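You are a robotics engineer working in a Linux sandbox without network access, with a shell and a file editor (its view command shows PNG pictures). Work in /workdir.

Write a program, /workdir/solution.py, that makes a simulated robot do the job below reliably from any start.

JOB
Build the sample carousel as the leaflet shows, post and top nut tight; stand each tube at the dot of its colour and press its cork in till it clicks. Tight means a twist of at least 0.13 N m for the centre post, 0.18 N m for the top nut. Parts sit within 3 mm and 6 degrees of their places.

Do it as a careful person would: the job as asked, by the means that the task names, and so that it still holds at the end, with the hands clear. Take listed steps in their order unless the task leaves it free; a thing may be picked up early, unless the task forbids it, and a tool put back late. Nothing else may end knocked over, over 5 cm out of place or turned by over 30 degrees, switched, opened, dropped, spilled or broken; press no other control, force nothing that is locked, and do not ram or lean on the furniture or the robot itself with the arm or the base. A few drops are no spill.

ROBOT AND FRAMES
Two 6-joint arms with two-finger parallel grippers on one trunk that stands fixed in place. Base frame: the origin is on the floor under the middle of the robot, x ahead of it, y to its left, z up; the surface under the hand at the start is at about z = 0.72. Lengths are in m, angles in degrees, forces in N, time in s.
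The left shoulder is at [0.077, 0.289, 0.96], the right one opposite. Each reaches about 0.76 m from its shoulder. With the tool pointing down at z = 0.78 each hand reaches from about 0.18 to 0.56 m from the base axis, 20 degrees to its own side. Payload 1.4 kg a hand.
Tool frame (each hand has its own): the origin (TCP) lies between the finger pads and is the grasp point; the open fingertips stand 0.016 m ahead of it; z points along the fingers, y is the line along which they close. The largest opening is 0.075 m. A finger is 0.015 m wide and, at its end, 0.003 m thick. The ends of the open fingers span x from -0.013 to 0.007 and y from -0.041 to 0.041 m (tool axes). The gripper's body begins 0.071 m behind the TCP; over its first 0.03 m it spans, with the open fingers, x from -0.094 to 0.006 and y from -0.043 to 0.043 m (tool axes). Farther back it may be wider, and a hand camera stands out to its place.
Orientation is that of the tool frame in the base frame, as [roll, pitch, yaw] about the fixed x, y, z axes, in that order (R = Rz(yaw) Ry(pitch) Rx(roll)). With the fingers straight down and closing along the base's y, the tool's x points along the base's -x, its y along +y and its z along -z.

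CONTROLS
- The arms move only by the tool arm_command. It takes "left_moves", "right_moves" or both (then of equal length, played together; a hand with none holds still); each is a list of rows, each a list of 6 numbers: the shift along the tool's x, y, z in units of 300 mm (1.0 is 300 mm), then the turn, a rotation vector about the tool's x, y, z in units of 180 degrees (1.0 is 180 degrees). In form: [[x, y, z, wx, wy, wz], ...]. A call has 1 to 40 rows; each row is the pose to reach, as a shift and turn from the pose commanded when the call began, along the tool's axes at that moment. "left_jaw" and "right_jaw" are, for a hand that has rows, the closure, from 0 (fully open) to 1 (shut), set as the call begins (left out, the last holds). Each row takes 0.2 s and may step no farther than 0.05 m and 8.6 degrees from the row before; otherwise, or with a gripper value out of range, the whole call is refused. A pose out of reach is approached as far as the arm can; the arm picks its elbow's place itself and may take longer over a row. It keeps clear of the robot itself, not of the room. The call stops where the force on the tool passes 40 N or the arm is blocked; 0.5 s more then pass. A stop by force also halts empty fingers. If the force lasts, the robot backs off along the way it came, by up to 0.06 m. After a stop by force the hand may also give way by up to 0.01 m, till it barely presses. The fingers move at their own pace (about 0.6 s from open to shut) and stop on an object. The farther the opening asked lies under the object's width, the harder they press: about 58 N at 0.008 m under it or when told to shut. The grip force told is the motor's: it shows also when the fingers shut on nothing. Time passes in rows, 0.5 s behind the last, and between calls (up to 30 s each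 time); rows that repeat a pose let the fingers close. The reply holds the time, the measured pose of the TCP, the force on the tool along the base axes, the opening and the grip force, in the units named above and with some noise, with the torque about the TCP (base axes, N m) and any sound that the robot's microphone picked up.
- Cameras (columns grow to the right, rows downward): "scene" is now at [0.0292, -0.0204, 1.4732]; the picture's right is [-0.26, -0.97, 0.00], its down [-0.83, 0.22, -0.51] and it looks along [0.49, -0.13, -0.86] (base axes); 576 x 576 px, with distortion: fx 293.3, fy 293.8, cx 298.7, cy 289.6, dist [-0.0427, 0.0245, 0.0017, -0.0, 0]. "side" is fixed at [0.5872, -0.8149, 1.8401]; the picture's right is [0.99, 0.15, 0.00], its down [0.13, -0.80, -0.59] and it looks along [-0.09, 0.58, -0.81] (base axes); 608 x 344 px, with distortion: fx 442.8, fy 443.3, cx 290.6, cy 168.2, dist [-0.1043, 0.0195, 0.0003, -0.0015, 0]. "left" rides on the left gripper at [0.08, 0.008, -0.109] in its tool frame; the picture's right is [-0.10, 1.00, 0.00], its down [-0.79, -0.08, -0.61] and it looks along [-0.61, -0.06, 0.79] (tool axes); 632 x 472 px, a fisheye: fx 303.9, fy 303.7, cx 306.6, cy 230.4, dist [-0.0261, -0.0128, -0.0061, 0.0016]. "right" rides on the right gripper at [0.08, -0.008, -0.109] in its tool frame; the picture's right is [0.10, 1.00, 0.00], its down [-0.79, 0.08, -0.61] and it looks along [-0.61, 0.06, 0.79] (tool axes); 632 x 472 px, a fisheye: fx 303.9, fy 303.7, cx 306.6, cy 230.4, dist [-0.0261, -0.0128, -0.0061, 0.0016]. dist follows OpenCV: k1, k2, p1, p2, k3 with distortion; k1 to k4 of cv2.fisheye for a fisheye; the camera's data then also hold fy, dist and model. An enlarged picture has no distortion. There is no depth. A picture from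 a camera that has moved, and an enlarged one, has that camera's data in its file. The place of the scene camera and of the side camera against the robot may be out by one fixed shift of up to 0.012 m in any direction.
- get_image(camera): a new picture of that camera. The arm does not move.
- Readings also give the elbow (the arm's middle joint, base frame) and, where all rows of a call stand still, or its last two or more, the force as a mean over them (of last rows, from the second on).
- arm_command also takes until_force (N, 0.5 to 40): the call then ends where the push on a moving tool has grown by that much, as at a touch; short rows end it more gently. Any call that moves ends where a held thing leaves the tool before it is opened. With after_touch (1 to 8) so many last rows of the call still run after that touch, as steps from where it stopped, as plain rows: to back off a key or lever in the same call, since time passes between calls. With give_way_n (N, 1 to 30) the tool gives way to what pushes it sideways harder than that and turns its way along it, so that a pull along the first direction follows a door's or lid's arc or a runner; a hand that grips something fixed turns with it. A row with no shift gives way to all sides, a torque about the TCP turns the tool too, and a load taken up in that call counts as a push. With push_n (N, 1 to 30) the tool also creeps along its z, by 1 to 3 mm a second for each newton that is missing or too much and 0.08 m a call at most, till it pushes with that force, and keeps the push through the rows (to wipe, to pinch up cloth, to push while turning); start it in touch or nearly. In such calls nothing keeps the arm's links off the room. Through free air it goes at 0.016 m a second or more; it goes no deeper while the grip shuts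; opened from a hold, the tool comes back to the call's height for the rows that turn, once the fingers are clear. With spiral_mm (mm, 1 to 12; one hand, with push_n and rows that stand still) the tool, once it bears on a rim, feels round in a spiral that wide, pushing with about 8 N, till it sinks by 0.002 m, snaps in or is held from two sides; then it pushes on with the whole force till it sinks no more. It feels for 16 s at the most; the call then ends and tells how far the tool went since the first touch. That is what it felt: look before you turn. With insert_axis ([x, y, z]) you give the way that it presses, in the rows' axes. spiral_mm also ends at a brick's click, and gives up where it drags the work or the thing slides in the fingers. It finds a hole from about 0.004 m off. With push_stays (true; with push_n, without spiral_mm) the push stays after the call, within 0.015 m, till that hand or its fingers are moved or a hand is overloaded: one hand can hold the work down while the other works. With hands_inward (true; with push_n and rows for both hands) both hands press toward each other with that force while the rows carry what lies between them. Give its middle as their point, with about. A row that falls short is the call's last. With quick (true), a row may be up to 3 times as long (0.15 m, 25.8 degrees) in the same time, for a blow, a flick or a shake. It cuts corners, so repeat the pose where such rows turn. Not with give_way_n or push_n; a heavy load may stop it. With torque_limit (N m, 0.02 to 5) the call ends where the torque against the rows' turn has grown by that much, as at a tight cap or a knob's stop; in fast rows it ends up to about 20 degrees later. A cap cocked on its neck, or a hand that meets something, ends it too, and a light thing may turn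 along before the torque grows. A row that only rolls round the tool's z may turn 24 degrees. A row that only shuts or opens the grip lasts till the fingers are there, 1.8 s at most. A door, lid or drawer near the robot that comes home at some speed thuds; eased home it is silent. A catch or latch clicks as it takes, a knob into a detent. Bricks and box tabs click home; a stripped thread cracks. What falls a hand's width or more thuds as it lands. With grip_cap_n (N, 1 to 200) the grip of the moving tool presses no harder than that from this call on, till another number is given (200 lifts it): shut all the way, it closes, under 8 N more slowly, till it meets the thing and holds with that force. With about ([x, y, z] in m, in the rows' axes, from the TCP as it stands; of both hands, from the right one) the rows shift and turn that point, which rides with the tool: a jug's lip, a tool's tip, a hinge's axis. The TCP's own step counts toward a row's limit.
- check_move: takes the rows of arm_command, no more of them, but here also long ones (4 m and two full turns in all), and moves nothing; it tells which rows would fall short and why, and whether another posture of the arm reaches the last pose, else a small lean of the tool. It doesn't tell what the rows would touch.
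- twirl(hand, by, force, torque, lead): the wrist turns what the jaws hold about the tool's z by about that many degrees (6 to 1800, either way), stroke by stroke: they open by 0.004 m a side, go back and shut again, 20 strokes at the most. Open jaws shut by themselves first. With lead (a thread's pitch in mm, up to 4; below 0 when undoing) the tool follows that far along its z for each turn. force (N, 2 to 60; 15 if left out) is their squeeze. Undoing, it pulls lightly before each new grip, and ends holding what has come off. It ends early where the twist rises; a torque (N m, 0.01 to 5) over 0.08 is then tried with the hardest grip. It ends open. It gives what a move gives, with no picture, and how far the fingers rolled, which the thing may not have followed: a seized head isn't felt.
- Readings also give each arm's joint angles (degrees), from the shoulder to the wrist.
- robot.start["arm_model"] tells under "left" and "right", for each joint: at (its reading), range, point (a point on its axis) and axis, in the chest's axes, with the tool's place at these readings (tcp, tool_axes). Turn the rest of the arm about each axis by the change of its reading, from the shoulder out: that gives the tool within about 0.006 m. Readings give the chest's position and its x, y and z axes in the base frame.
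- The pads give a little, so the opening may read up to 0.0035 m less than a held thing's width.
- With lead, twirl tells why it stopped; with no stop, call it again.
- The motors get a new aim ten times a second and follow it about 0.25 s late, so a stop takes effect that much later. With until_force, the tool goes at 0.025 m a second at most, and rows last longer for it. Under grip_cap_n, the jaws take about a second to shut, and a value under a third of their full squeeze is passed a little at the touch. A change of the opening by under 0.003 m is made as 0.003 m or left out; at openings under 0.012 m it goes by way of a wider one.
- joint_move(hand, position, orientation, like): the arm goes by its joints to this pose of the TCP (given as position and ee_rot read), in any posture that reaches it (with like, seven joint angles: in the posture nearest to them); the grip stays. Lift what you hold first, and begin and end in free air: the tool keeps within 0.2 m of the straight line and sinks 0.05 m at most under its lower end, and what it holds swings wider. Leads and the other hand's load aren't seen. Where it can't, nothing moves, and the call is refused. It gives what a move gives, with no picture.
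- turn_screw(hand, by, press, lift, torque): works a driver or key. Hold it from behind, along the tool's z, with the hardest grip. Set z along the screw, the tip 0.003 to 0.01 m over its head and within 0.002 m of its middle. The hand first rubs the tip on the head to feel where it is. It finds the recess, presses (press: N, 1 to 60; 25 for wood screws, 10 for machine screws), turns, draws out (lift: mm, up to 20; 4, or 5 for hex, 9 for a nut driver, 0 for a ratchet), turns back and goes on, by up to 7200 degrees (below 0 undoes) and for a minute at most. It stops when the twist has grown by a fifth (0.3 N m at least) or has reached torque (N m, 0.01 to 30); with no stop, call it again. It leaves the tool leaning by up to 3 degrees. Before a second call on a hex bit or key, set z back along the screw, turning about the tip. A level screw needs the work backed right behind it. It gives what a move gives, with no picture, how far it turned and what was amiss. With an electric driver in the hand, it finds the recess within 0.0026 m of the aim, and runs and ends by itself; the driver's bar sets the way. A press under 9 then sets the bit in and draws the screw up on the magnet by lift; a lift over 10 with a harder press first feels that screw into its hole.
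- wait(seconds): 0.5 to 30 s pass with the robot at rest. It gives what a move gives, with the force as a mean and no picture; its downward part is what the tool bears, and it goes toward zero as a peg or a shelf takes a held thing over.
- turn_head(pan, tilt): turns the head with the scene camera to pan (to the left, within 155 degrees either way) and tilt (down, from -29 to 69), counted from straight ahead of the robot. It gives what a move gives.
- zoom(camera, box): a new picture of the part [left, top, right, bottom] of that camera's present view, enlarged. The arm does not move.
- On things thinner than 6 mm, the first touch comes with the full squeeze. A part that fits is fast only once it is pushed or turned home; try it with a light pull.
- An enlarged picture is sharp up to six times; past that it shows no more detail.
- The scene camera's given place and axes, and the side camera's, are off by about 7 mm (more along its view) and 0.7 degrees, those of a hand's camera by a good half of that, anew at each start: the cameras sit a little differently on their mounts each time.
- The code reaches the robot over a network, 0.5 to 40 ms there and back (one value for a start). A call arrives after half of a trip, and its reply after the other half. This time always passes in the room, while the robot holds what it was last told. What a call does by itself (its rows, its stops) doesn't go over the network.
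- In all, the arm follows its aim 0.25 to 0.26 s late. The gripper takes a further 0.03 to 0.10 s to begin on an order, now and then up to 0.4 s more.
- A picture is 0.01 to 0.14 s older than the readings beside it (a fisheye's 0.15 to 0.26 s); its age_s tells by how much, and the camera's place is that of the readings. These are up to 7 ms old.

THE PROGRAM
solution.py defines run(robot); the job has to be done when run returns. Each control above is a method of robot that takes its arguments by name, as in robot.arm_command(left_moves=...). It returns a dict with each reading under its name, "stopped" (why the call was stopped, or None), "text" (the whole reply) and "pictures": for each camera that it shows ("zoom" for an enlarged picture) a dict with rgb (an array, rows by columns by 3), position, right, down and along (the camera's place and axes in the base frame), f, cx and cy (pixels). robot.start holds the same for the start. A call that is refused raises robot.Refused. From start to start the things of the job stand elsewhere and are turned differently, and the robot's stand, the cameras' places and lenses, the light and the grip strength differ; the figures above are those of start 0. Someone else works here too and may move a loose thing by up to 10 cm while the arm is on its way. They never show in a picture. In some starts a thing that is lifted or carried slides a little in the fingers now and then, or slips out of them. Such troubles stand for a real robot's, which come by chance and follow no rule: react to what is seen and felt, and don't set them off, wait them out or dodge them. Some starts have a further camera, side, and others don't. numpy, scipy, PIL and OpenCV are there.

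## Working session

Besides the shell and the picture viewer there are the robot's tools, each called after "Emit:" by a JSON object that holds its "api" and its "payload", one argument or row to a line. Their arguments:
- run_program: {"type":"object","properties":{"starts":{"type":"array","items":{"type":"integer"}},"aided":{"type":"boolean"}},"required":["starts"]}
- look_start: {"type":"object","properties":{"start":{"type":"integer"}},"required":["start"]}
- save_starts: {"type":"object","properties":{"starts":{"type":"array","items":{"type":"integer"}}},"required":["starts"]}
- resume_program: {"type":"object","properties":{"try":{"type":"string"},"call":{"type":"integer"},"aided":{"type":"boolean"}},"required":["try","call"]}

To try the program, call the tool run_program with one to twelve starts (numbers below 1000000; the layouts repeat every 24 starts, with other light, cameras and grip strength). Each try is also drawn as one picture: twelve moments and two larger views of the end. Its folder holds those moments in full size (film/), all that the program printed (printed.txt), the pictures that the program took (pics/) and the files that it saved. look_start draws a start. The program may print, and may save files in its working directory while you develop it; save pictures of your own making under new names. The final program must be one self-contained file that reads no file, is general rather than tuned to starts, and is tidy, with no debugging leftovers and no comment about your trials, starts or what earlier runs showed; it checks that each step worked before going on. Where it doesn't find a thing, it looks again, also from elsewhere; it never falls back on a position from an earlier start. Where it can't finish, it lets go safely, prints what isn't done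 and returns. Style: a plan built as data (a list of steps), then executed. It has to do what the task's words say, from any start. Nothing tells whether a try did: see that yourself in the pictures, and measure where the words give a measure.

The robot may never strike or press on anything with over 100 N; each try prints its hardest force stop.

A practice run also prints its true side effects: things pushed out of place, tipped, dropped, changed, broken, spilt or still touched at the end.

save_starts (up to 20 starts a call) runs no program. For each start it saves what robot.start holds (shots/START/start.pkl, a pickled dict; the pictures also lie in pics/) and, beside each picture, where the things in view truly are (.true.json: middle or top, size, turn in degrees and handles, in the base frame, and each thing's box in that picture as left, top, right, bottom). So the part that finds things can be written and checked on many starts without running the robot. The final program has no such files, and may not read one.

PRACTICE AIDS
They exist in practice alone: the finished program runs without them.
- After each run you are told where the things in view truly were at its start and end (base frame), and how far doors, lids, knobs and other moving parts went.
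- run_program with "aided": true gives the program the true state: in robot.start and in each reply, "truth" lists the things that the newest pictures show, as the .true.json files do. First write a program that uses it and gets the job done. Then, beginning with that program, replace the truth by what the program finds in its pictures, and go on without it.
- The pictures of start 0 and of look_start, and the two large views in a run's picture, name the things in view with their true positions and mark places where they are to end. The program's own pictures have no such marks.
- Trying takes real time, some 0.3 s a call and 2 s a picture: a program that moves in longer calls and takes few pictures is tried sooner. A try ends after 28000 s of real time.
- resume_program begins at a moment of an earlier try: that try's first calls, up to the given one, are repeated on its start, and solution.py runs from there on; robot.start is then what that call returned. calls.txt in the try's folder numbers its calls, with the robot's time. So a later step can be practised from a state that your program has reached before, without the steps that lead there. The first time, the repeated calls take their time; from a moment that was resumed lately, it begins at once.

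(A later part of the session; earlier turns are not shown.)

```bash
cd /workdir; cat src/40_world.py src/45_survey.py
```

```text
# ---------------------------------------------------------------------------
# What stands where, and ways for the hands that touch none of it
# ---------------------------------------------------------------------------

SHOULDER_PLATE = np.array([[-0.11, -0.425, 0.815], [0.145, 0.425, 0.85]])
BOARDS_BEHIND, BOARDS_TOP = 0.135, 0.995  # the leaflet and a second board lean away behind the base
OVER_ALL = TABLE + 0.16
GRAZE = 0.004  # heights are known so well that this much room above things is counted in addition


@dataclass(eq=False)
class Thing:
    kind: str
    shape: Shape
    pose: np.ndarray
    placed: bool = False
    examined: bool = False
    spare_grip: "Grip" = None

    @property
    def place(self):
        return self.pose[:3, 3]

    @property
    def middle(self):
        return carry(self.pose, self.shape.height / 2 * UP)

    @property
    def grip(self):
        return self.spare_grip or GRIPS[self.shape]

    @property
    def headroom(self):
        """How far over the grip the fingertips are well clear of the part."""
        return self.shape.height - self.grip.height + 0.03

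    @property
    def upright(self):
        return self.pose[2, 2] > 0.9

    def balls(self, pose):
        """Spheres (x, y, z, radius) that stand for the part when it is carried or lies."""
        radius, height = self.shape.radius, self.shape.height
        if radius > height:
            return np.c_[carry(pose, np.r_[ring(radius - 0.003, 0.003, 20), [0.003 * UP]]), np.full(21, 0.003)]
        heights = np.linspace(radius, max(radius, height - radius), 5)
        return np.c_[carry(pose, heights[:, None] * UP), np.full(5, radius)]

    def posts(self):
        """Upright cylinders (x, y, radius, top) that enclose the part where it is."""
        if self.upright:
            return [(*self.place[:2], radius, self.place[2] + top) for radius, _, top in self.shape.drums()]
        return [(x, y, radius + 0.001, z + radius) for x, y, z, radius in self.balls(self.pose)]

    def overlaps(self, other):
        mine, theirs = np.array(self.posts()), np.array(other.posts())
        apart = np.linalg.norm(mine[:, None, :2] - theirs[:, :2], axis=2) - mine[:, 2:3] - theirs[:, 2]
        return apart.min() < -0.008


@lru_cache
def gripper_balls(opening):
    """Spheres (x, y, z, radius) in the tool's frame that stand for fingers, body, wrist and camera."""
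    balls = [(x, y, -0.085, 0.02) for x in (-0.012, -0.044, -0.076) for y in (-0.028, 0, 0.028)]
    balls += [(x, y, -0.072, 0.016) for x in (-0.012, -0.044, -0.076) for y in (-0.072, -0.05, 0.05, 0.072)]
    balls += [(-0.044, 0, -0.125, 0.038), (0.087, 0, -0.116, 0.02), (0.055, 0, -0.118, 0.01), (0.03, 0, -0.118, 0.01)]
    for z in (0.0145, 0.007, -0.001, -0.011, -0.024, -0.04, -0.06):
        radius = np.interp(z, FINGER_LENGTH, FINGER_THICKNESS) / 2
        for x in np.linspace(FINGER_FRONT - radius, np.interp(z, FINGER_LENGTH, FINGER_BACK) + radius, 4):
            balls += [(x, side * (opening / 2 + radius), z, radius) for side in (-1, 1)]
    return np.array(balls)


def arm_balls(links, pose, gripper):
    """Spheres that stand for forearm, wrist motors and gripper."""
    elbow, wrist, side, roll = (T[:3, 3] for T in links[2:6])
    centres = np.r_[np.linspace(elbow, wrist, 5)[2:], [side, roll, carry(links[4], 0.07 * UP)]]
    return np.r_[np.c_[centres, [0.042] * 5 + [0.038]], np.c_[carry(pose, gripper[:, :3]), gripper[:, 3]]]


def parking(hand):
    """The read pose in which a hand waits."""
    return frame(tool_axes(-15 * hand.sign, 0), [0.22, hand.sign * 0.26, 0.98])


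def route(hand, A, B):
    """Poses from A to B, swinging round the shoulder, eased at both ends; without A."""
    def coordinates(T):
        bearing = hand.bearing(T[:3, 3])
        R = about(UP, -bearing) @ T[:3, :3] @ tool_axes(0, 0)
        return np.r_[bearing, length((T[:3, 3] - hand.root)[:2]), T[2, 3],
                     Rotation.from_matrix(R).as_euler("ZYX", degrees=True)]

    def between(share):
        bearing, radius, z, *angles = a + share * (b - a)
        R = about(UP, bearing) @ Rotation.from_euler("ZYX", angles, degrees=True).as_matrix() @ tool_axes(0, 0)
        return frame(R, np.r_[(hand.root + radius * toward(bearing))[:2], z])

    if max(gap(A, B)) < 1e-4:
        return []
    a, b = coordinates(A), coordinates(B)
    shares = np.linspace(0, 1, 9)
    coarse = [between(share) for share in shares]
    swings = np.abs(np.diff([hand.joints(pose) for pose in coarse], axis=0)).max(1).clip(0, 30)
    rows = np.cumsum([0] + [max(*np.divide(gap(P, Q), (0.04, 7.5)), swing / 10, 1e-3)
                            for P, Q, swing in zip(coarse, coarse[1:], swings)])
    pace = np.r_[0.5, np.ones(math.ceil(rows[-1]) - 1), 0.5]
    return [between(share) for share in np.interp(np.cumsum(pace) / pace.sum(), rows / rows[-1], shares)]


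def overpasses(start, goal):
    """Corners for ways straight up, across and straight down, ever higher."""
    for height in np.arange(min(start[2, 3], goal[2, 3]), max(start[2, 3], goal[2, 3], 0.96) + 0.03, 0.025):
        yield [shifted(T, max(0.0, height - T[2, 3]) * UP) for T in (start, goal)]


def detours(hand, start, goal):
    """Corners for ways that swerve at random, and at last for those that begin with a return to the parking pose."""
    chance = np.random.default_rng(0)
    for _ in range(200):
        A, B = (shifted(T, chance.uniform([-0.08, -0.08, 0], [0.05, 0.08, 0.15]) * chance.random()) for T in (start, goal))
        across = route(hand, A, B)
        middle = shifted(across[len(across) // 2], chance.uniform([-0.12, -0.1, -0.03], [0.1, 0.1, 0.14]))
        yield [A, turned(middle, about(UP, chance.uniform(-30, 30)), middle[:3, 3]), B]
    yield from overpasses(parking(hand), goal)


class World:
    """The things on the table and the two hands, of which one is parked while the other works."""

    def __init__(self, hands):
        self.hands = hands
        self.parked_balls = {hand: arm_balls(hand.links(hand.joints(parking(hand))), parking(hand),
                                             gripper_balls(FULL_OPENING)) for hand in hands}
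        self.things = []
        self.may_lie, self.misses, self.corked = {"post"}, [], set()
        self.clutter, self.bare = np.zeros((0, 4)), np.zeros((0, 2))
        self.floor, self.first_extent, self.boards = OVER_ALL, None, None
        self.directions = ring(1.0, 0, 8)[:, :2]
        self.extent = 0.6 * self.directions[:, 0] + 0.28 * np.abs(self.directions[:, 1])

    def resting(self, *ignore):
        held = [hand.load for hand in self.hands]
        return [thing for thing in self.things if thing not in ignore and thing not in held]

    def loose(self, kind):
        return [thing for thing in self.things if thing.kind == kind and not thing.placed]

    def get(self, kind):
        for thing in self.things:
            if thing.kind == kind:
                return thing
        raise Trouble(f"the {kind} is not to be seen")

    def miss(self, thing):
        """Notes that a part is not where it was thought to be, or cannot be taken there."""
        thing.placed = thing.examined = False
        self.misses.append((thing.kind, thing.middle))

    def trust(self, thing):
        """How likely a part is at a place: less so where it has been missed before, or far from where the parts began."""
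        misses = sum(kind == thing.kind and length(place - thing.middle) < 0.025 for kind, place in self.misses)
        astray = (self.directions @ thing.middle[:2] - self.first_extent).max() if self.boards else 0.0
        return 0.5 ** (misses + max(0.0, astray) / 0.1)

    def outline(self):
        """How far the parts reach in each direction."""
        posts = np.array([post for thing in self.things for post in thing.posts()])
        return (posts[:, :2] @ self.directions.T + posts[:, 2:3]).max(0) + [0, 0.04] * 4

    def fence(self, table_yaw):
        """Takes the parts' outline, along the table's edges, as the limit beyond which unknown things may stand."""
        if self.boards is None:
            self.directions = (ring(1.0, 0, 8) @ about(UP, table_yaw).T)[:, :2]
            self.first_extent = self.outline()
            base = self.directions @ self.get("base").place[:2]
            behind = np.argmin(self.first_extent - base)
            self.boards = self.directions[behind], base[behind] + BOARDS_BEHIND
        self.extent, self.floor = np.maximum(self.first_extent, self.outline()), TABLE

    def apart(self, balls, ignore=()):
        """Each sphere's distance from the things on the table."""
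        posts = np.array([post for thing in self.resting(*ignore) for post in thing.posts()] + list(self.clutter))
        posts = posts.reshape(-1, 4)
        aside = np.linalg.norm(balls[:, None, :2] - posts[:, :2], axis=2) - posts[:, 2]
        above = balls[:, 2:3] - posts[:, 3] + GRAZE
        distances = np.hypot(aside.clip(0), above.clip(0)) + np.maximum(aside, above).clip(None, 0)
        return distances.min(1, initial=1.0) - balls[:, 3]

    def room(self, balls, ignore=()):
        """Each sphere's distance from the table, the things on it, the boards and the fence."""
        centres, radii = balls[:, :3], balls[:, 3]
        leeway = np.interp(centres[:, 2] - TABLE, [0.02, 0.08, 0.3, 0.34], [0.025, 0.06, 0.06, 0.09])
        shoulders = np.max([self.directions @ hand.root[:2] for hand in self.hands], axis=0)
        limits = np.maximum(self.extent + leeway[:, None], shoulders + 0.08)
        distances = [centres[:, 2] - self.floor + GRAZE, (limits - centres[:, :2] @ self.directions.T).min(1)]
        if self.boards:
            behind, limit = self.boards
            distances.append(np.hypot((limit - centres[:, :2] @ behind).clip(0), (centres[:, 2] - BOARDS_TOP).clip(0)))
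        return np.minimum(np.min(distances, axis=0) - radii, self.apart(balls, ignore))

    def own_room(self, hand, balls, links):
        """The spheres' room from the robot itself, beyond what it insists on. It reckons that by its readings."""
        centres, others = balls[:, :3], self.parked_balls[self.other(hand)]
        shoulder, elbow = links[1][:3, 3], links[2][:3, 3]
        upper_arm = np.r_[np.linspace(hand.root - 0.06 * UP, shoulder, 5), np.linspace(shoulder, elbow, 10)]
        distances = [np.linalg.norm(centres - centres.clip(*SHOULDER_PLATE), axis=1) - 0.018,
                     np.linalg.norm(centres[:, None] - upper_arm, axis=2).min(1) - 0.032,
                     (np.linalg.norm(centres[:, None] - others[:, :3], axis=2) - others[:, 3]).min(1) - 0.027]
        return np.min(distances - balls[:, 3])

    def clearance(self, hand, poses, opening, ignore=(), with_load=False, postures=None, slack=3.0):
        """The least room that the arm has at any of the poses; negative if one leaves its joints too little slack."""
        gripper, all_balls, least = gripper_balls(opening), [], math.inf
        for pose, joints in zip(poses, postures or map(hand.posture, poses)):
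            if hand.slack(joints) < slack:
                return -1.0
            balls, links = arm_balls(hand.links(joints, hand.flaws), pose, gripper), hand.links(joints)
            if with_load and hand.load:
                balls = np.r_[balls, hand.load.balls(pose @ hand.load_pose)]
            as_read = np.c_[carry(links[-1] @ inverse(pose), balls[:, :3]), balls[:, 3]]
            least = min(least, self.own_room(hand, as_read, links))
            all_balls.append(balls)
        return float(min(least, self.room(np.concatenate(all_balls), ignore).min()))

    def other(self, hand):
        return self.hands[self.hands[0] is hand]

    def way(self, hand, goal, opening):
        """Poses that lead to the goal as directly as is well clear of everything; or None."""
        start = hand.pose
        room = partial(self.clearance, hand, opening=opening, with_load=True)

        def no_worse_than(end):
            """A test of the leg next to one end of the way, where room may be short."""
            room_there = partial(room, slack=min(3.0, hand.slack(hand.posture(end)) - 1))
            need = min(0.002, room_there([end]) - 0.002)
            return lambda leg: not leg or room_there(leg) > need

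        def ways(all_corners):
            for corners in all_corners:
                if room(corners) > 0:
                    up, *legs, down = (route(hand, A, B) for A, B in zip([start] + corners, corners + [goal]))
                    across = sum(legs, [])
                    clear = room(corners[:1] + across)
                    if clear > 0 and leaves(up) and arrives(down):
                        yield clear - 0.0001 * len(up + down), up + across + down or [goal]

        if room([goal], slack=0) < -0.01:
            return None
        leaves, arrives = no_worse_than(start), no_worse_than(goal)
        best = best_of(ways(overpasses(start, goal)), 0.014)
        return best_of(itertools.chain([best], ways(detours(hand, start, goal))), 0.006)[1]

    def move(self, hand, goal, opening=None):
        hand.goal = goal
        for _ in range(3):
            poses = self.way(hand, goal, hand.opening if opening is None else opening)
            if poses is None:
                raise Trouble(f"no free way for the {hand.side} hand")
            hand.anchor()
            hand.play([hand.to_read(pose) for pose in poses], opening)
            hand.come_to_rest()
            distance, angle = gap(hand.pose, goal)
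            if distance < 0.015 and angle < 4:
                return
        raise Trouble(f"the {hand.side} hand does not get where it should")

    def park(self, hand):
        if gap(hand.read, parking(hand))[0] > 0.02:
            self.move(hand, parking(hand) @ hand.distortion(parking(hand)))

    def travel(self, hand, goal, opening=None):
        self.park(self.other(hand))
        self.move(hand, goal, opening)


def viewpoint(hand, target, axes, distance, off_axis=12.0):
    """The tool's pose from which its camera sees the target at a distance, off_axis degrees from the fingers' way."""
    sight = axes @ about([0, 1, 0], -off_axis) @ UP
    return frame(axes, target - distance * sight - axes @ hand.eye[:3, 3])


# ---------------------------------------------------------------------------
# Finding the loose parts by colour and outline in several views
# ---------------------------------------------------------------------------

@dataclass(frozen=True)
class Kind:
    """How a part looks. tint: logs of its brightness, red over green and yellow over blue, against the table's."""

    shape: Shape
    tint: tuple
    core: tuple  # radius, foot and top of the region that shows this tint
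    count: int = 1
    spread: float = 0.04
    shading: float = 0.5

    @property
    def middle(self):
        return (self.core[1] + self.core[2]) / 2

    def core_points(self):
        radius, foot, top = self.core
        return np.concatenate([ring(radius, z, 8) for z in np.linspace(foot, top, 3)])

    def likeness(self, tints):
        strength = length(self.tint[1:])
        a, b = unit(self.tint[1:])
        scales = np.array([[1 / self.shading, 0, 0], np.r_[0, a, b] / (self.spread + 0.3 * strength),
                           np.r_[0, -b, a] / (self.spread + 0.08 * strength)], np.float32)
        return np.exp(-0.5 * (((tints - np.float32(self.tint)) @ scales.T) ** 2).sum(-1))


LABELS = {"green": (-0.7, -0.3, 0.28), "yellow": (-0.35, 0.2, 1.07), "red": (-0.9, 0.85, 0.48),
          "purple": (-0.35, 0.3, -0.39), "orange": (-0.5, 0.55, 1.0), "blue": (-0.55, -0.35, -0.66),
          "pink": (-0.2, 0.45, 0.04)}
KINDS = {"disc": Kind(DISC, (0.19, 0.18, 0.34), (0.03, 0.004, 0.006)),
         **{f"{colour} tube": Kind(TUBE, tint, (0.008, 0.033, 0.055), shading=0.75) for colour, tint in LABELS.items()},
         "post": Kind(POST, (-0.1, 0.2, 0.75), (0.007, 0.008, 0.044)),
         "nut": Kind(NUT, (-0.6, 0.27, 0.24), (0.009, 0.016, 0.03)),
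         "cork": Kind(CORK, (-0.05, 0.27, 0.45), (0.01, 0.016, 0.024), 7)}
BARE_TABLE = Kind(None, (0, 0.01, 0.02), None, spread=0.1)


def resting_poses(kind, place, step=None):
    """The ways in which a part may stand at a place; with a step in degrees, also those in which it may lie there."""
    foot = np.r_[place[:2], TABLE]
    if kind.shape is DISC:
        return [frame(about(UP, yaw), foot) for yaw in np.arange(0, 360 / 7, 360 / 7 / 12)]
    poses = [frame(p=foot)]
    for yaw in range(0, 360, step) if step else ():
        R = about(UP, yaw) @ about([0, 1, 0], 90)
        poses.append(frame(R, foot + kind.shape.radius * UP - R[:, 2] * kind.middle))
    return poses


def doubt_at_rest(shape, pose):
    """How far a part that rests on the table or in the rack may be from its supposed pose."""
    if pose[2, 2] > 0.9:
        return [0.01, 0.01, 0.002 if shape is TUBE else 0.001, 0.003, 0.003, 0.1 if shape in (BASE, DISC) else 1e-6]
    return [0.001, 0.01, 0.01, 0.2, 0.003, 1e-6]


def not_racked(things):
    """The things that cannot be standing in the rack."""
    return [thing for thing in things if thing.shape is not TUBE or not thing.upright]


class Survey:
    """Wide views of the table from several places."""

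    def __init__(self, views, base):
        self.plan = Plan(base[:2, 3] - [0.36, 0.5], base[:2, 3] + [0.45, 0.56], 0.003)
        for view in views:
            self.mask(view)
        cells = self.plan.points(TABLE)
        distance = np.linalg.norm(cells - base[:3, 3], axis=2)
        bare = (distance > 0.105) & (distance < 0.17) & ((cells - base[:3, 3]) @ base[:3, 3] < -0.02)
        for _ in range(2):
            self.views, self.tints = [], []
            for view in views:
                self.add(view, cells[bare][::3])
            bare = (self.likeness(BARE_TABLE, cells) > 0.45) & (distance < 0.4)

    @staticmethod
    def mask(view):
        """Marks the gripper and the dark corners of the lens as blind."""
        pixels = np.moveaxis(np.mgrid[2:view.size[0]:4, 2:view.size[1]:4], 0, -1)
        off_centre = np.linalg.norm(pixels - view.centre, axis=2) > 0.97 * view.focal[0]
        covered = gripper_hides(view, carry(view.camera, view.rays(pixels.reshape(-1, 2))), 0.003)
        view.blind = cv2.resize((off_centre | covered.reshape(off_centre.shape)).T.astype(np.float32), tuple(view.size))

    def add(self, view, bare_points):
        """Takes in a view, its colours measured against those of the bare table."""
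        pixels = view.project(bare_points)
        pixels = pixels[view.shows(pixels, 3)]
        if len(pixels) >= 50:
            logs = np.log(view.smooth(0.8) + 8)
            red, green, blue = np.moveaxis(logs - np.median(sample(logs, pixels), axis=0), 2, 0)
            self.tints.append(np.dstack([(red + green + blue) / 3, red - green, (red + green) / 2 - blue]))
            self.views.append(view)

    def likenesses(self, kind, points):
        """Per view, how much the points look like a kind of part, and whether it shows them."""
        pixels = [view.project(points).astype(np.float32) for view in self.views]
        shown = np.array([view.shows(at, 2) for view, at in zip(self.views, pixels)])
        return np.array([kind.likeness(sample(tints, at)) for tints, at in zip(self.tints, pixels)]) * shown, shown

    def likeness(self, kind, points):
        likenesses, shown = self.likenesses(kind, points)
        return likenesses.sum(0) / (shown.sum(0) + 0.7)

    def under(self, things, margin):
        """Which cells of the plan lie under the things."""
        cells = np.zeros(self.plan.xy.shape[:2], bool)
        for x, y, radius, _ in (post for thing in things for post in thing.posts()):
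            cells |= np.linalg.norm(self.plan.xy - [x, y], axis=2) < radius + margin
        return cells

    def candidates(self, kind, height, others):
        """Places at which something at a height over the table has the colour of a kind of part."""
        likeness = self.likeness(kind, self.plan.points(TABLE + height)).astype(np.float32)
        likeness[self.under(others, 0.002)] = 0
        inner, outer = (cv2.GaussianBlur(likeness, (0, 0), size * kind.shape.radius / self.plan.cell)
                        for size in (0.5, 1.5))
        cells = peaks(inner - 0.8 * outer, 6, 0.02)[:4 + 2 * kind.count]
        return [self.plan.place(cell, TABLE) for cell in cells]

    def nearest(self, place):
        """The four views that show a place best."""
        return sorted(self.views, key=lambda view: (not view.shows(view.project(place), 20),
                                                    length(view.camera[:3, 3] - place)))[:4]

    def judge(self, kind, poses, others):
        """A mark for a part near one of several poses at one place, and its best pose there."""
        place = poses[0][:3, 3]
        nearest = self.nearest(place)
        results = [search(kind.shape, pose, nearest, 0.007 if kind.shape.height < 0.05 else 0.009, others)
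                   for pose in poses]
        pose = max(results, key=lambda result: result[1])[0]
        pose = fit(kind.shape, pose, nearest, doubt_at_rest(kind.shape, pose), others, (0.003, 0.0015))[0]
        edges = search(kind.shape, pose, nearest, 0.0008, others)[1]
        pose[2, 3] = max(pose[2, 3], place[2])
        return edges * math.sqrt(self.likeness(kind, carry(pose, kind.core_points())).mean()), pose

    def options(self, name, may_lie, others):
        """Mark and thing for each place at which a kind of part may stand or lie."""
        kind = KINDS[name]
        places = self.candidates(kind, kind.middle, others)
        if kind.shape is DISC:  # its rim tells its middle better than its colour does
            places = [search(DISC, frame(p=place), self.nearest(place), 0.04, others)[0][:3, 3] for place in places]
        trials = [resting_poses(kind, place) for place in places]
        if may_lie and kind.shape is not DISC:
            trials += [resting_poses(kind, place, 12)[1:] for place in self.candidates(kind, kind.shape.radius, others)]
        return [(mark, Thing(name, kind.shape, pose)) for mark, pose in (self.judge(kind, poses, others) for poses in trials)]

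    def find(self, wanted, others, may_lie, trust):
        """The wanted parts, so many of each kind, with their marks; the best mark, times trust, wins each place."""
        options = [option for name in wanted if wanted[name] for option in self.options(name, name in may_lie, others)]
        found, taken = [], list(others)
        for mark, thing in sorted(options, key=lambda option: -option[0] * trust(option[1])):
            if sum(other.kind == thing.kind for other, _ in found) < wanted[thing.kind]:
                if mark > 0.04 and not any(map(thing.overlaps, taken)):
                    found.append((thing, mark))
                    taken.append(thing)
        return found

    def table_yaw(self):
        """The direction across the longest straight edge of the bare table."""
        slopes = np.dstack(np.gradient(self.likeness(BARE_TABLE, self.plan.points(TABLE)))).reshape(-1, 2)

        def sharpness(yaw):
            across = toward(yaw)[:2]
            lines = (self.plan.xy @ across).ravel() / (3 * self.plan.cell)
            return np.square(np.bincount((lines - lines.min()).astype(int), slopes @ across)).sum()

        return max(range(-90, 90), key=sharpness)

    def bare(self, things):
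        """Places between the parts at which the table is bare or has only a part on it."""
        bare = (self.likeness(BARE_TABLE, self.plan.points(TABLE)) > 0.3) | self.under(not_racked(things), 0.015)
        cells = cv2.erode(bare.astype(np.uint8), cv2.getStructuringElement(cv2.MORPH_ELLIPSE, (17, 17)))[::3, ::3] > 0
        places, directions = self.plan.xy[::3, ::3][cells], ring(1.0, 0, 36)[:, :2]
        extent = np.max([directions @ thing.place[:2] for thing in things], axis=0)
        return places[(places @ directions.T < extent).all(1)]

    def clutter(self, things):
        """Upright cylinders (x, y, radius, top) over what else stands between the parts, such as the rack."""
        likenesses, shown = self.likenesses(BARE_TABLE, self.plan.points(TABLE))
        taken = (likenesses.max(0) < 0.1) & (shown.sum(0) >= 2)
        distances = [np.linalg.norm(self.plan.xy - thing.place[:2], axis=2) for thing in things]
        taken &= (np.min(distances, axis=0) < 0.14) & ~self.under(not_racked(things), 0.006)
        cells = cv2.erode(taken.astype(np.uint8), np.ones((7, 7), np.uint8))[::3, ::3] > 0
        places = self.plan.xy[::3, ::3][cells]
        return np.c_[places, np.full(len(places), 0.014), np.full(len(places), TABLE + 0.032)]
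```

```bash
cd /workdir; cat src/50_looking.py
```

```text
# ---------------------------------------------------------------------------
# Getting to know the table
# ---------------------------------------------------------------------------

# x, y (to the hand's own side), z, azimuth (likewise) and lean of the tool for the wide views
LOOKOUTS = ((0.27, 0.26, 1.0, 0, 6), (0.36, 0.26, 1.04, 0, 18), (0.42, 0.21, 1.04, -30, 12),
            (0.42, 0.11, 1.05, 10, 22), (0.31, 0.08, 1.0, 0, 6))


def lookouts(world, hand, aside=0.0):
    """Takes the hand to each of the lookouts that it can reach, shifted outward by `aside`."""
    for x, y, z, azimuth, lean in LOOKOUTS:
        for more in (0, 4, 8, 12):
            pose = frame(tool_axes(azimuth * hand.sign, lean + more), [x, (y + aside) * hand.sign, z])
            if hand.slack(hand.posture(pose)) > 5 and world.way(hand, pose, FULL_OPENING):
                world.travel(hand, pose, FULL_OPENING)
                yield
                break


def find_base(world):
    for hand in world.hands:
        pose = spot_base(hand.look())
        if pose is not None:
            return pose
    for hand in world.hands:
        for _ in lookouts(world, hand):
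            pose = spot_base(hand.look())
            if pose is not None:
                return pose
    raise Trouble("the carousel's base is not to be seen")


def telling_viewpoint(world, hand, calibration):
    """The free viewpoint of the base that would improve the arm's calibration most."""
    target, options = calibration.base[:3, 3] + BASE_TOP * UP, []
    for turn, lean, roll, distance in itertools.product(range(-60, 61, 20), range(0, 51, 10), (-50, 0, 50),
                                                        (0.27, 0.32, 0.38)):
        pose = viewpoint(hand, target, tool_axes(hand.bearing(target) + turn, lean, roll), distance, 14)
        if length(pose[:2, 3]) < length(target[:2]) - 0.03 and pose[2, 3] > world.floor + 0.03:
            read = hand.to_read(pose)
            if hand.slack(hand.joints(read)) > 9:
                options.append((calibration.news(hand, read), pose))
    for _, pose in sorted(options, key=lambda option: -option[0]):
        if world.clearance(hand, [pose], FULL_OPENING) > 0.005 and world.way(hand, pose, FULL_OPENING):
            return pose
    raise Trouble(f"the {hand.side} hand finds no place from which to look at the base")


def calibrate(world):
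    """Calibrates both arms on the base and takes the wide views."""
    calibration, views = Calibration(world.hands, find_base(world)), []

    def measure(hand, margin):
        view = hand.look(BASE.hull(calibration.base, margin))
        sighting = sight_base(view)
        if sighting is not None:
            calibration.add(hand, view.read, sighting)
        return sighting is not None

    for hand in world.hands:
        seen = 0
        for attempt in range(12):
            world.travel(hand, telling_viewpoint(world, hand, calibration), FULL_OPENING)
            seen += measure(hand, 0.005 if seen > 1 else 0.02 + 0.005 * attempt)
            if seen == 7:
                break
        else:
            raise Trouble(f"the {hand.side} camera does not see the base well")
        own = []
        for _ in lookouts(world, hand):
            own.append(hand.look())
            if own[-1].shows(own[-1].project(ring(DOT_CIRCLE, BASE_TOP, 7, calibration.base[:3, 3]))).all():
                measure(hand, 0.005)
        locate_fingers(hand, own)
        views += [(hand, view) for view in own]
    for hand, view in views:
        hand.locate(view)
    world.things.append(Thing("base", BASE, calibration.base, placed=True))
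    return [view for _, view in views]


def take_stock(world, views):
    """Finds all loose parts in the wide views. Those that have not moved keep their closer measured poses."""
    survey = Survey(views, world.get("base").pose)
    known = [thing for thing in world.things if thing.examined and not thing.placed]
    built = [thing for thing in world.things
             if thing.placed or thing in known and thing.upright and thing.place[2] > TABLE + 0.008]
    wanted = {name: kind.count - sum(thing.kind == name for thing in built) for name, kind in KINDS.items()}
    world.things = list(built)
    for thing, _ in survey.find(wanted, built, world.may_lie, world.trust):
        same = [old for old in known if old.kind == thing.kind and length(old.place - thing.place) < 0.008]
        world.things.append(same[0] if same else thing)
    world.clutter = survey.clutter(world.things)
    world.fence(survey.table_yaw())
    world.bare = np.r_[world.bare, survey.bare(world.things)]


def get_to_know(world):
    take_stock(world, calibrate(world))


def vantages(world, target):
    """Takes a hand to one good view of a point after the other."""
    for turns in ((0, -20, 20), (45, 65), (-45, -65)):
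        for hand in sorted(world.hands, key=lambda hand: length(hand.root - target)):
            for lean, turn, distance in itertools.product((15, 0, 30, 45, -15), turns, (0.28, 0.34, 0.4)):
                pose = viewpoint(hand, target, tool_axes(hand.bearing(target) + turn, lean), distance, 18)
                if hand.slack(hand.posture(pose)) > 6 and hand.snagged(pose) < 0.3:
                    if world.clearance(hand, [pose], FULL_OPENING) > 0.01 and world.way(hand, pose, FULL_OPENING):
                        world.travel(hand, pose, FULL_OPENING)
                        yield hand
                        break


def first_sight(hands, look):
    """What look tells for the first of the hands that sees what it looks for."""
    trouble = Trouble("no hand gets a free view")
    for hand in hands:
        try:
            return look(hand)
        except Unseen as unseen:
            trouble = unseen
    raise trouble


def recognise(world, thing, guesses, hand):
    """Looks for a resting part near the guessed poses. Notes where it is, and tells its pose as this hand sees it."""
    shape, others, doubt = thing.shape, world.resting(thing), partial(doubt_at_rest, thing.shape)
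    for radius in (0.012, 0.025):
        view = hand.look(np.concatenate([shape.hull(guess, radius) for guess in guesses]))
        pose, share = sight(shape, guesses, view, radius, doubt, others)
        if share > 0.25:
            if abs(pose[2, 2]) < 0.5:
                pose = right_way_round(shape, pose, KINDS[thing.kind].middle, view, doubt, others)
            like = max(guesses, key=lambda guess: guess[:3, 2] @ pose[:3, 2])
            thing.pose, thing.examined = shifted(pose, (like[2, 3] - pose[2, 3]) * UP), True
            return pose
    world.miss(thing)
    raise Unseen(thing)


def examine(world, thing):
    """A closer look at a part that may lie: the wide views do not tell its ends apart."""
    kind = KINDS[thing.kind]
    middle = carry(thing.pose, kind.middle * UP)
    for hand in itertools.islice(vantages(world, middle), 1):
        recognise(world, thing, [thing.pose] + resting_poses(kind, middle, 10), hand)


def in_the_way(world, hand, view, *ignore):
    """The things that may hide others in a view."""
    held = [Thing(hand.load.kind, hand.load.shape, view.tool @ hand.load_pose)] if hand.load else []
    return world.resting(*ignore) + held


def by_colour(base, view, others):
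    """Of the base's seven poses that look alike but for the dots' colours, the one that the view shows."""
    dots = carry(base, ring(DOT_CIRCLE, BASE_TOP, 7))
    pixels = view.project(dots)
    shown = view.shows(pixels, 4) & ~gripper_hides(view, dots)
    for other in others:
        shown &= ~other.shape.hides(other.pose, dots, view.camera[:3, 3], 0.003)
    hues = hue_saturation(sample(view.smooth(3), pixels))[0]
    misses = [np.abs(wrap(hues - np.roll(list(HUES.values()), step)))[shown].clip(0, 40).sum() + 25 * bool(step)
              for step in range(7)]
    return base @ frame(about(UP, np.argmin(misses) * 360 / 7))


def carousel(world, shapes=(BASE, DISC)):
    """The parts of these shapes that are in place, and their common shape."""
    fixed = [thing for thing in world.things if thing.placed and thing.shape in shapes]
    return fixed, Stack([(thing.shape, inverse(fixed[0].pose) @ thing.pose) for thing in fixed])


def move_carousel(world, pose):
    """Notes a new pose of the base; all that is built so far goes with it."""
    before = world.get("base").pose
    turn = about(UP, heading(pose[:3, 0]) - heading(before[:3, 0]))
    for thing in world.things:
        if thing.placed:
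            thing.pose = shifted(turned(thing.pose, turn, before[:3, 3]), pose[:3, 3] - before[:3, 3])


def see_carousel(world, hand, radius=0.008):
    """Measures where the carousel stands, and tells the view."""
    base = world.get("base")
    view = hand.look(np.concatenate([thing.shape.hull(thing.pose, radius / 2) for thing in world.things if thing.placed]))

    def match(shapes, yaws, heights, reach):
        fixed, stack = carousel(world, shapes)
        guesses = [base.pose @ frame(about(UP, yaw), z * UP) for yaw in yaws for z in heights]
        others = in_the_way(world, hand, view, *fixed)
        return sight(stack, guesses, view, reach, lambda _: [0.005] * 3 + [0.004, 0.004, 0.1], others)[::-1]

    searches = [((BASE, DISC), [0], [0], radius),
                ((BASE, DISC, NUT), (0, -2, 2), (0, -0.002, 0.002, -0.004, 0.004), radius),
                ((BASE, DISC), range(-24, 25, 4), [0], radius),
                ((BASE, DISC), range(-24, 25, 6), [0], 2.5 * radius)]
    share, pose = best_of(itertools.starmap(match, searches), 0.5)
    if share < (0.34 if gap(pose, base.pose)[1] < 6 else 0.45):
        raise Unseen(base)
    move_carousel(world, pose)
    move_carousel(world, by_colour(base.pose, view, in_the_way(world, hand, view, base)))
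    return view


def look_again(world, aside):
    """Finds the carousel and the loose parts anew."""
    world.floor = OVER_ALL
    views = [hand.look() for hand in world.hands for _ in lookouts(world, hand, aside)]
    base = world.get("base")
    move_carousel(world, search(carousel(world)[1], base.pose, views, 0.11)[0])
    first_sight(vantages(world, base.place + 0.04 * UP), partial(see_carousel, world, radius=0.014))
    take_stock(world, views)
```

```bash
cd /workdir; cat src/60_handling.py
```

```text
# ---------------------------------------------------------------------------
# Choosing grips
# ---------------------------------------------------------------------------

LEANS = (0, 8, 16, 24, 32, 40, 48, 52, 56, 60, 64, 68, 72, 76, 84, 92, 100, 110, 120,
         -8, -16, -24, -32, -40, -44, -52, -60, -68, -76, -84, -92, -100, -110, -120)
WORKING_LEANS = (0, 8, 16, 24, 32, 40)
GOOD_HOLD = 15


@dataclass(frozen=True)
class Grip:
    """A point of the pads, `ahead` of the TCP, meets the part's axis at `height`, where the part is `width` wide.

    The fingers come to it with `play` between them, and need so much `room` around them.
    """

    height: float
    ahead: float
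    width: float
    force: float
    play: float = 0.011
    room: float = 0.003

    @property
    def opening(self):
        return self.width + self.play

    def pose(self, part, azimuth, lean):
        """The tool's pose on a part; azimuth and lean count in the part's frame."""
        axes = tool_axes(azimuth, lean)
        return part @ frame(axes, self.height * UP - self.ahead * axes[:, 2])


GRIPS = {POST: Grip(0.040, 0.009, 0.022, 40), DISC: Grip(0.015, 0.009, 0.0225, 40), NUT: Grip(0.0235, 0.005, 0.030, 34),
         TUBE: Grip(0.079, 0.009, 0.025, 30), CORK: Grip(0.019, 0.005, 0.030, 40)}
SPARE_GRIPS = {POST: [{}, {"height": 0.01}, {"height": 0.07, "width": 0.006, "force": 55}],
               TUBE: [{"height": height} for height in (0.087, 0.068, 0.048, 0.028, 0.01)]}


@dataclass(frozen=True)
class Hold:
    hand: Hand
    lean: float
    azimuth: float
    mark: float


def comfort(world, hand, thing, pose, lift=0.0):
    """A mark for a tool pose on a part, from the room around it and in the joints; -inf if it will not do."""
    if pose[2, 2] > -0.2 or hand.slack(hand.joints(pose)) < -5:
        return -math.inf
    poses = [pose, shifted(pose, max(lift, thing.headroom) * UP)]
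    postures = [hand.posture(at) for at in poses]
    slack = min(map(hand.slack, postures))
    room = world.clearance(hand, poses, thing.grip.opening, [thing], postures=postures) if slack > 4 else 0.0
    if room < thing.grip.room:
        return -math.inf
    joints = postures[0]
    wrist_play = math.exp(-((180 - joints[1:4].sum()) / 8) ** 2)  # a wrist that hangs straight down is loose
    return (min(room, 0.012) * 1000 + min(slack, 15) / 2 - abs(joints[5]) / 30 + 12 * (-pose[2, 2] - 1)
            - 3 * wrist_play - 10 * hand.snagged(pose))


def best_hold(world, hand, thing, pose, lean, lift=0.0):
    """The best way for a hand to hold a part that is at a pose, with a given lean."""
    azimuths = heading(-pose[2]) + np.arange(0, 360, 10)
    marks = [comfort(world, hand, thing, thing.grip.pose(pose, azimuth, lean), lift) for azimuth in azimuths]
    return Hold(hand, lean, azimuths[np.argmax(marks)], max(marks))


class Station:
    """A pose at which a part is taken or left."""

    def __init__(self, world, thing, pose, leans=LEANS, lift=0.0):
        self.world, self.pose, self.leans = world, pose, leans
        self.hold = lru_cache(None)(lambda hand, lean: best_hold(world, hand, thing, pose, lean, lift))

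    def link(self, other):
        """A good hold here that also serves at the other station, with the worse of both marks."""
        best = Hold(None, 0, 0, -math.inf)
        for lean, hand in itertools.product(self.leans, self.world.hands):
            if best.mark < GOOD_HOLD and lean in other.leans:
                hold = self.hold(hand, lean)
                if hold.mark > best.mark and other.hold(hand, lean).mark > best.mark:
                    best = replace(hold, mark=min(hold.mark, other.hold(hand, lean).mark))
        return best


def free_spots(world, thing):
    """Places on the bare table with room for the part, the roomiest first."""
    points = np.c_[world.bare, np.full(len(world.bare), TABLE + 0.02)]
    room = world.apart(np.c_[points, np.zeros(len(points))], [thing]) - thing.shape.radius
    spots = []
    for i in np.argsort(-room):
        if room[i] > 0.014 and all(length(points[i] - spot) > 0.03 for spot in spots):
            spots.append(points[i])
    return spots


def next_move(world, thing, seat):
    """How to take a part, and to which station: its seat, else one from which it gets there in two or three, else None."""
    here = Station(world, thing, thing.pose)
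    direct = here.link(seat)
    if direct.mark > 4:
        return direct, seat
    kind, spots = KINDS[thing.kind], free_spots(world, thing)
    standing = [Station(world, thing, resting_poses(kind, spot)[0]) for spot in spots]

    def onward(start):
        marks = ((min(start.link(then).mark, seat.link(then).mark), then) for then in standing if seat.link(then).hand)
        return best_of(marks, 9)

    def options():
        yield direct.mark + 3, seat
        yield onward(here)
        for spot in () if thing.upright else spots[:9]:
            for pose in resting_poses(kind, spot, 30)[1:]:
                via = Station(world, thing, pose)
                if world.apart(thing.balls(pose), [thing]).min() > 0.015 and here.link(via).hand:
                    yield min(here.link(via).mark, onward(via)[0]) - 2, via

    station = best_of(options(), min(4.0, here.link(here).mark - 2))[1]
    return station and here.link(station), station


# ---------------------------------------------------------------------------
# Taking a part, and putting it down
# ---------------------------------------------------------------------------

def load_pose(hand):
    return hand.pose @ hand.load_pose


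def lean_on_load(hand):
    return math.degrees(math.atan2(-hand.load_pose[0, 2], -hand.load_pose[2, 2]))


def carrying(hand, goal, azimuth):
    """The tool's pose in which the load has its foot at the goal and stands along its axis."""
    axes = tool_axes(azimuth, lean_on_load(hand))
    axes = aligning(axes @ hand.load_pose[:3, 2], UP) @ axes
    return goal @ frame(axes, -axes @ hand.load_pose[:3, 3])


def see_load(hand):
    """Measures how the load sits in the fingers, where it may have slid or swung."""
    shape, held = hand.load.shape, hand.load_pose
    view = hand.look(np.r_[shape.hull(load_pose(hand), 0.006), shape.hull(shifted(load_pose(hand), -0.015 * UP))])
    if not hand.holds:
        raise Trouble(f"the {hand.load.kind} has slipped out of the fingers")
    down, pivot = -view.tool[2, :3] * [1, 0, 1], hand.load.grip.ahead * UP
    guesses = [view.tool @ turned(shifted(held, slide * down), about([0, 1, 0], swing), pivot)
               for swing in (0, -7, 7, -14, 14) for slide in (0, -0.004, 0.004, 0.008, 0.012, 0.016, 0.02)]
    doubt = [0.002] * 3 + [0.03, 0.03, 0.05 if shape is DISC else 1e-6]
    pose, share = sight(shape, guesses, view, 0.004, lambda _: doubt)
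    if share < 0.45:
        middle = carry(pose, shape.height / 2 * UP)
        away = unit(middle - view.camera[:3, 3])
        guesses = [shifted(turned(pose, about(view.tool[:3, 1], swing), middle), depth * away)
                   for swing in range(-4, 5, 2) for depth in np.arange(-0.008, 0.009, 0.002)]
        pose, share = sight(shape, [pose] + guesses, view, 0.003, lambda _: doubt)
    if share < 0.25:
        raise Unseen(hand.load)
    hand.load_pose = inverse(view.tool) @ pose


def reach_down(hand, pose):
    """Lowers the open fingers from over a part to their grip on it."""
    hand.anchor()
    hand.follow([shifted(pose, (hand.pose[2, 3] - pose[2, 3] - 0.008) * UP), shifted(pose, 0.006 * UP)])
    if gap(hand.pose, hand.goal)[0] > 0.011:
        raise Trouble(f"something holds the {hand.side} hand back")
    hand.slide(pose, 0.003)
    hand.settle(pose, 0.0015)


def close_on(hand, thing):
    hand.jaws(0, grip_cap_n=thing.grip.force)
    if not -0.004 < hand.opening - thing.grip.width < 0.002:
        raise Trouble(f"the fingers missed the {thing.kind}")


def let_go(hand):
    """Opens the fingers and takes them straight up off the part."""
    thing, hand.load = hand.load, None
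    hand.jaws(thing.grip.opening)
    hand.rise(thing.headroom)


def lift_clear(world, hand, least=0.0):
    """Raises the hand straight up until its load is clear of what it stood in; else leaves the load there."""
    def room(height):
        return world.apart(hand.load.balls(shifted(load_pose(hand), height * UP))).min()

    start, thing = hand.pose, hand.load
    with suppress(Stopped):
        hand.rise(next((height for height in np.arange(least, 0.1, 0.01) if room(height - 0.012) > 0.003), 0.1))
    if room(0) < 0.001:
        if hand.holds:
            hand.slide(start, 0.005)
        thing.pose = load_pose(hand)
        let_go(hand)
        raise Trouble(f"the {thing.kind} does not come free")


def hover(world, thing, hold):
    """Takes the open fingers over a part."""
    pose = thing.grip.pose(thing.pose, hold.azimuth, hold.lean)
    world.travel(hold.hand, shifted(pose, thing.headroom * UP), thing.grip.opening)


def grasp(world, thing, hold, seen):
    """Closes the hovering hand on a part that it has seen at a pose."""
    hand = hold.hand
    try:
        reach_down(hand, thing.grip.pose(seen, hold.azimuth, hold.lean))
        close_on(hand, thing)
    except Trouble:
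        world.miss(thing)
        raise
    hand.load, hand.load_pose, hand.clicked = thing, inverse(hand.pose) @ seen, False


def pick(world, thing, hold):
    """Takes a part and lifts it; False if a closer look shows that the hold does not serve."""
    hand = hold.hand
    hover(world, thing, hold)
    seen = recognise(world, thing, [thing.pose], hand)
    pose = thing.grip.pose(thing.pose, hold.azimuth, hold.lean)
    if gap(hand.pose, pose)[1] > 25 or comfort(world, hand, thing, pose) == -math.inf:
        return False
    grasp(world, thing, hold, seen)
    lift_clear(world, hand, 0.04)
    see_load(hand)
    return True


def put_down(world, hand, goal, azimuth):
    """Leaves the load on the table."""
    world.travel(hand, shifted(carrying(hand, goal, azimuth), 0.03 * UP))
    with suppress(Unseen):
        see_load(hand)
    pose = carrying(hand, goal, azimuth)
    hand.slide(shifted(pose, 0.01 * UP))
    hand.anchor()
    hand.follow([pose], 4.5, 0.004)
    hand.follow([shifted(pose, (hand.pose[2, 3] - pose[2, 3]) * UP)], 1)
    left = load_pose(hand)
    hand.load.pose = frame(aligning(left[:3, 2], goal[:3, 2]) @ left[:3, :3], np.r_[left[:2, 3], goal[2, 3]])
    let_go(hand)


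def set_aside(world, hand):
    """Puts the load down wherever there is room, standing if that can be."""
    lift_clear(world, hand, 0.01)
    thing = hand.load
    poses = [pose for spot in free_spots(world, thing)[:10] for pose in resting_poses(KINDS[thing.kind], spot, 45)]
    options = [(best_hold(world, hand, thing, pose, lean_on_load(hand)), pose) for pose in poses]
    for hold, pose in sorted(options, key=lambda option: -option[0].mark - 20 * option[1][2, 2])[:5]:
        if world.way(hand, shifted(carrying(hand, pose, hold.azimuth), 0.03 * UP), hand.opening):
            return put_down(world, hand, pose, hold.azimuth)
    raise Trouble(f"there is no room to put the {thing.kind} down")


def relay(world, thing, hold, station):
    if pick(world, thing, hold):
        put_down(world, hold.hand, station.pose, station.hold(hold.hand, hold.lean).azimuth)


def pull_out(world, thing):
    """Takes a lying part that is hemmed in wherever barely open fingers get at it, and puts it down in the open."""
    def options():
        for changes in () if thing.upright else SPARE_GRIPS.get(thing.shape, [{}]):
            thing.spare_grip = replace(GRIPS[thing.shape], play=0.007, room=0.0005, **changes)
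            here = Station(world, thing, thing.pose, [lean for lean in LEANS if 52 <= abs(lean) <= 100])
            yield here.link(here).mark, (here.link(here), thing.spare_grip)

    best = best_of(options(), GOOD_HOLD)[1]
    if best is None:
        world.miss(thing)
        raise Trouble(f"no grip takes the {thing.kind} toward its place")
    hold, thing.spare_grip = best
    if pick(world, thing, hold):
        set_aside(world, hold.hand)


def fetch(world, thing, seat):
    """Takes a part in a grip that serves at its seat, by way of other places if need be; tells the hold there."""
    if thing.kind in world.may_lie and not thing.examined:
        examine(world, thing)
    for _ in range(8):
        thing.spare_grip = None
        final = Station(world, thing, seat.pose(world), seat.leans, seat.lift)
        hold, station = next_move(world, thing, final)
        if station is None:
            pull_out(world, thing)
        elif station is not final:
            relay(world, thing, hold, station)
        elif pick(world, thing, hold):
            return final.hold(hold.hand, hold.lean)
    raise Trouble(f"the {thing.kind} does not get to its place")


def hemmed_in(world, cork, pose):
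    """Whether a cork at a pose would be hard to take once the tubes stand in the carousel."""
    later = copy.copy(world)
    later.things = [thing for thing in world.things if thing.shape is CORK]
    later.things.append(Thing("carousel", FINISHED_CAROUSEL, world.get("base").pose))
    station = Station(later, cork, pose)
    return station.link(station).mark < 6


def make_room(world):
    """Moves the corks that the finished carousel would hem in to roomier places."""
    for cork in world.loose("cork"):
        if hemmed_in(world, cork, cork.pose):
            here = Station(world, cork, cork.pose)
            stations = (Station(world, cork, resting_poses(KINDS["cork"], spot)[0]) for spot in free_spots(world, cork))
            _, station = best_of(((here.link(there).mark, there) for there in stations
                                  if not hemmed_in(world, cork, there.pose)), 9)
            if station:
                relay(world, cork, here.link(station), station)
```

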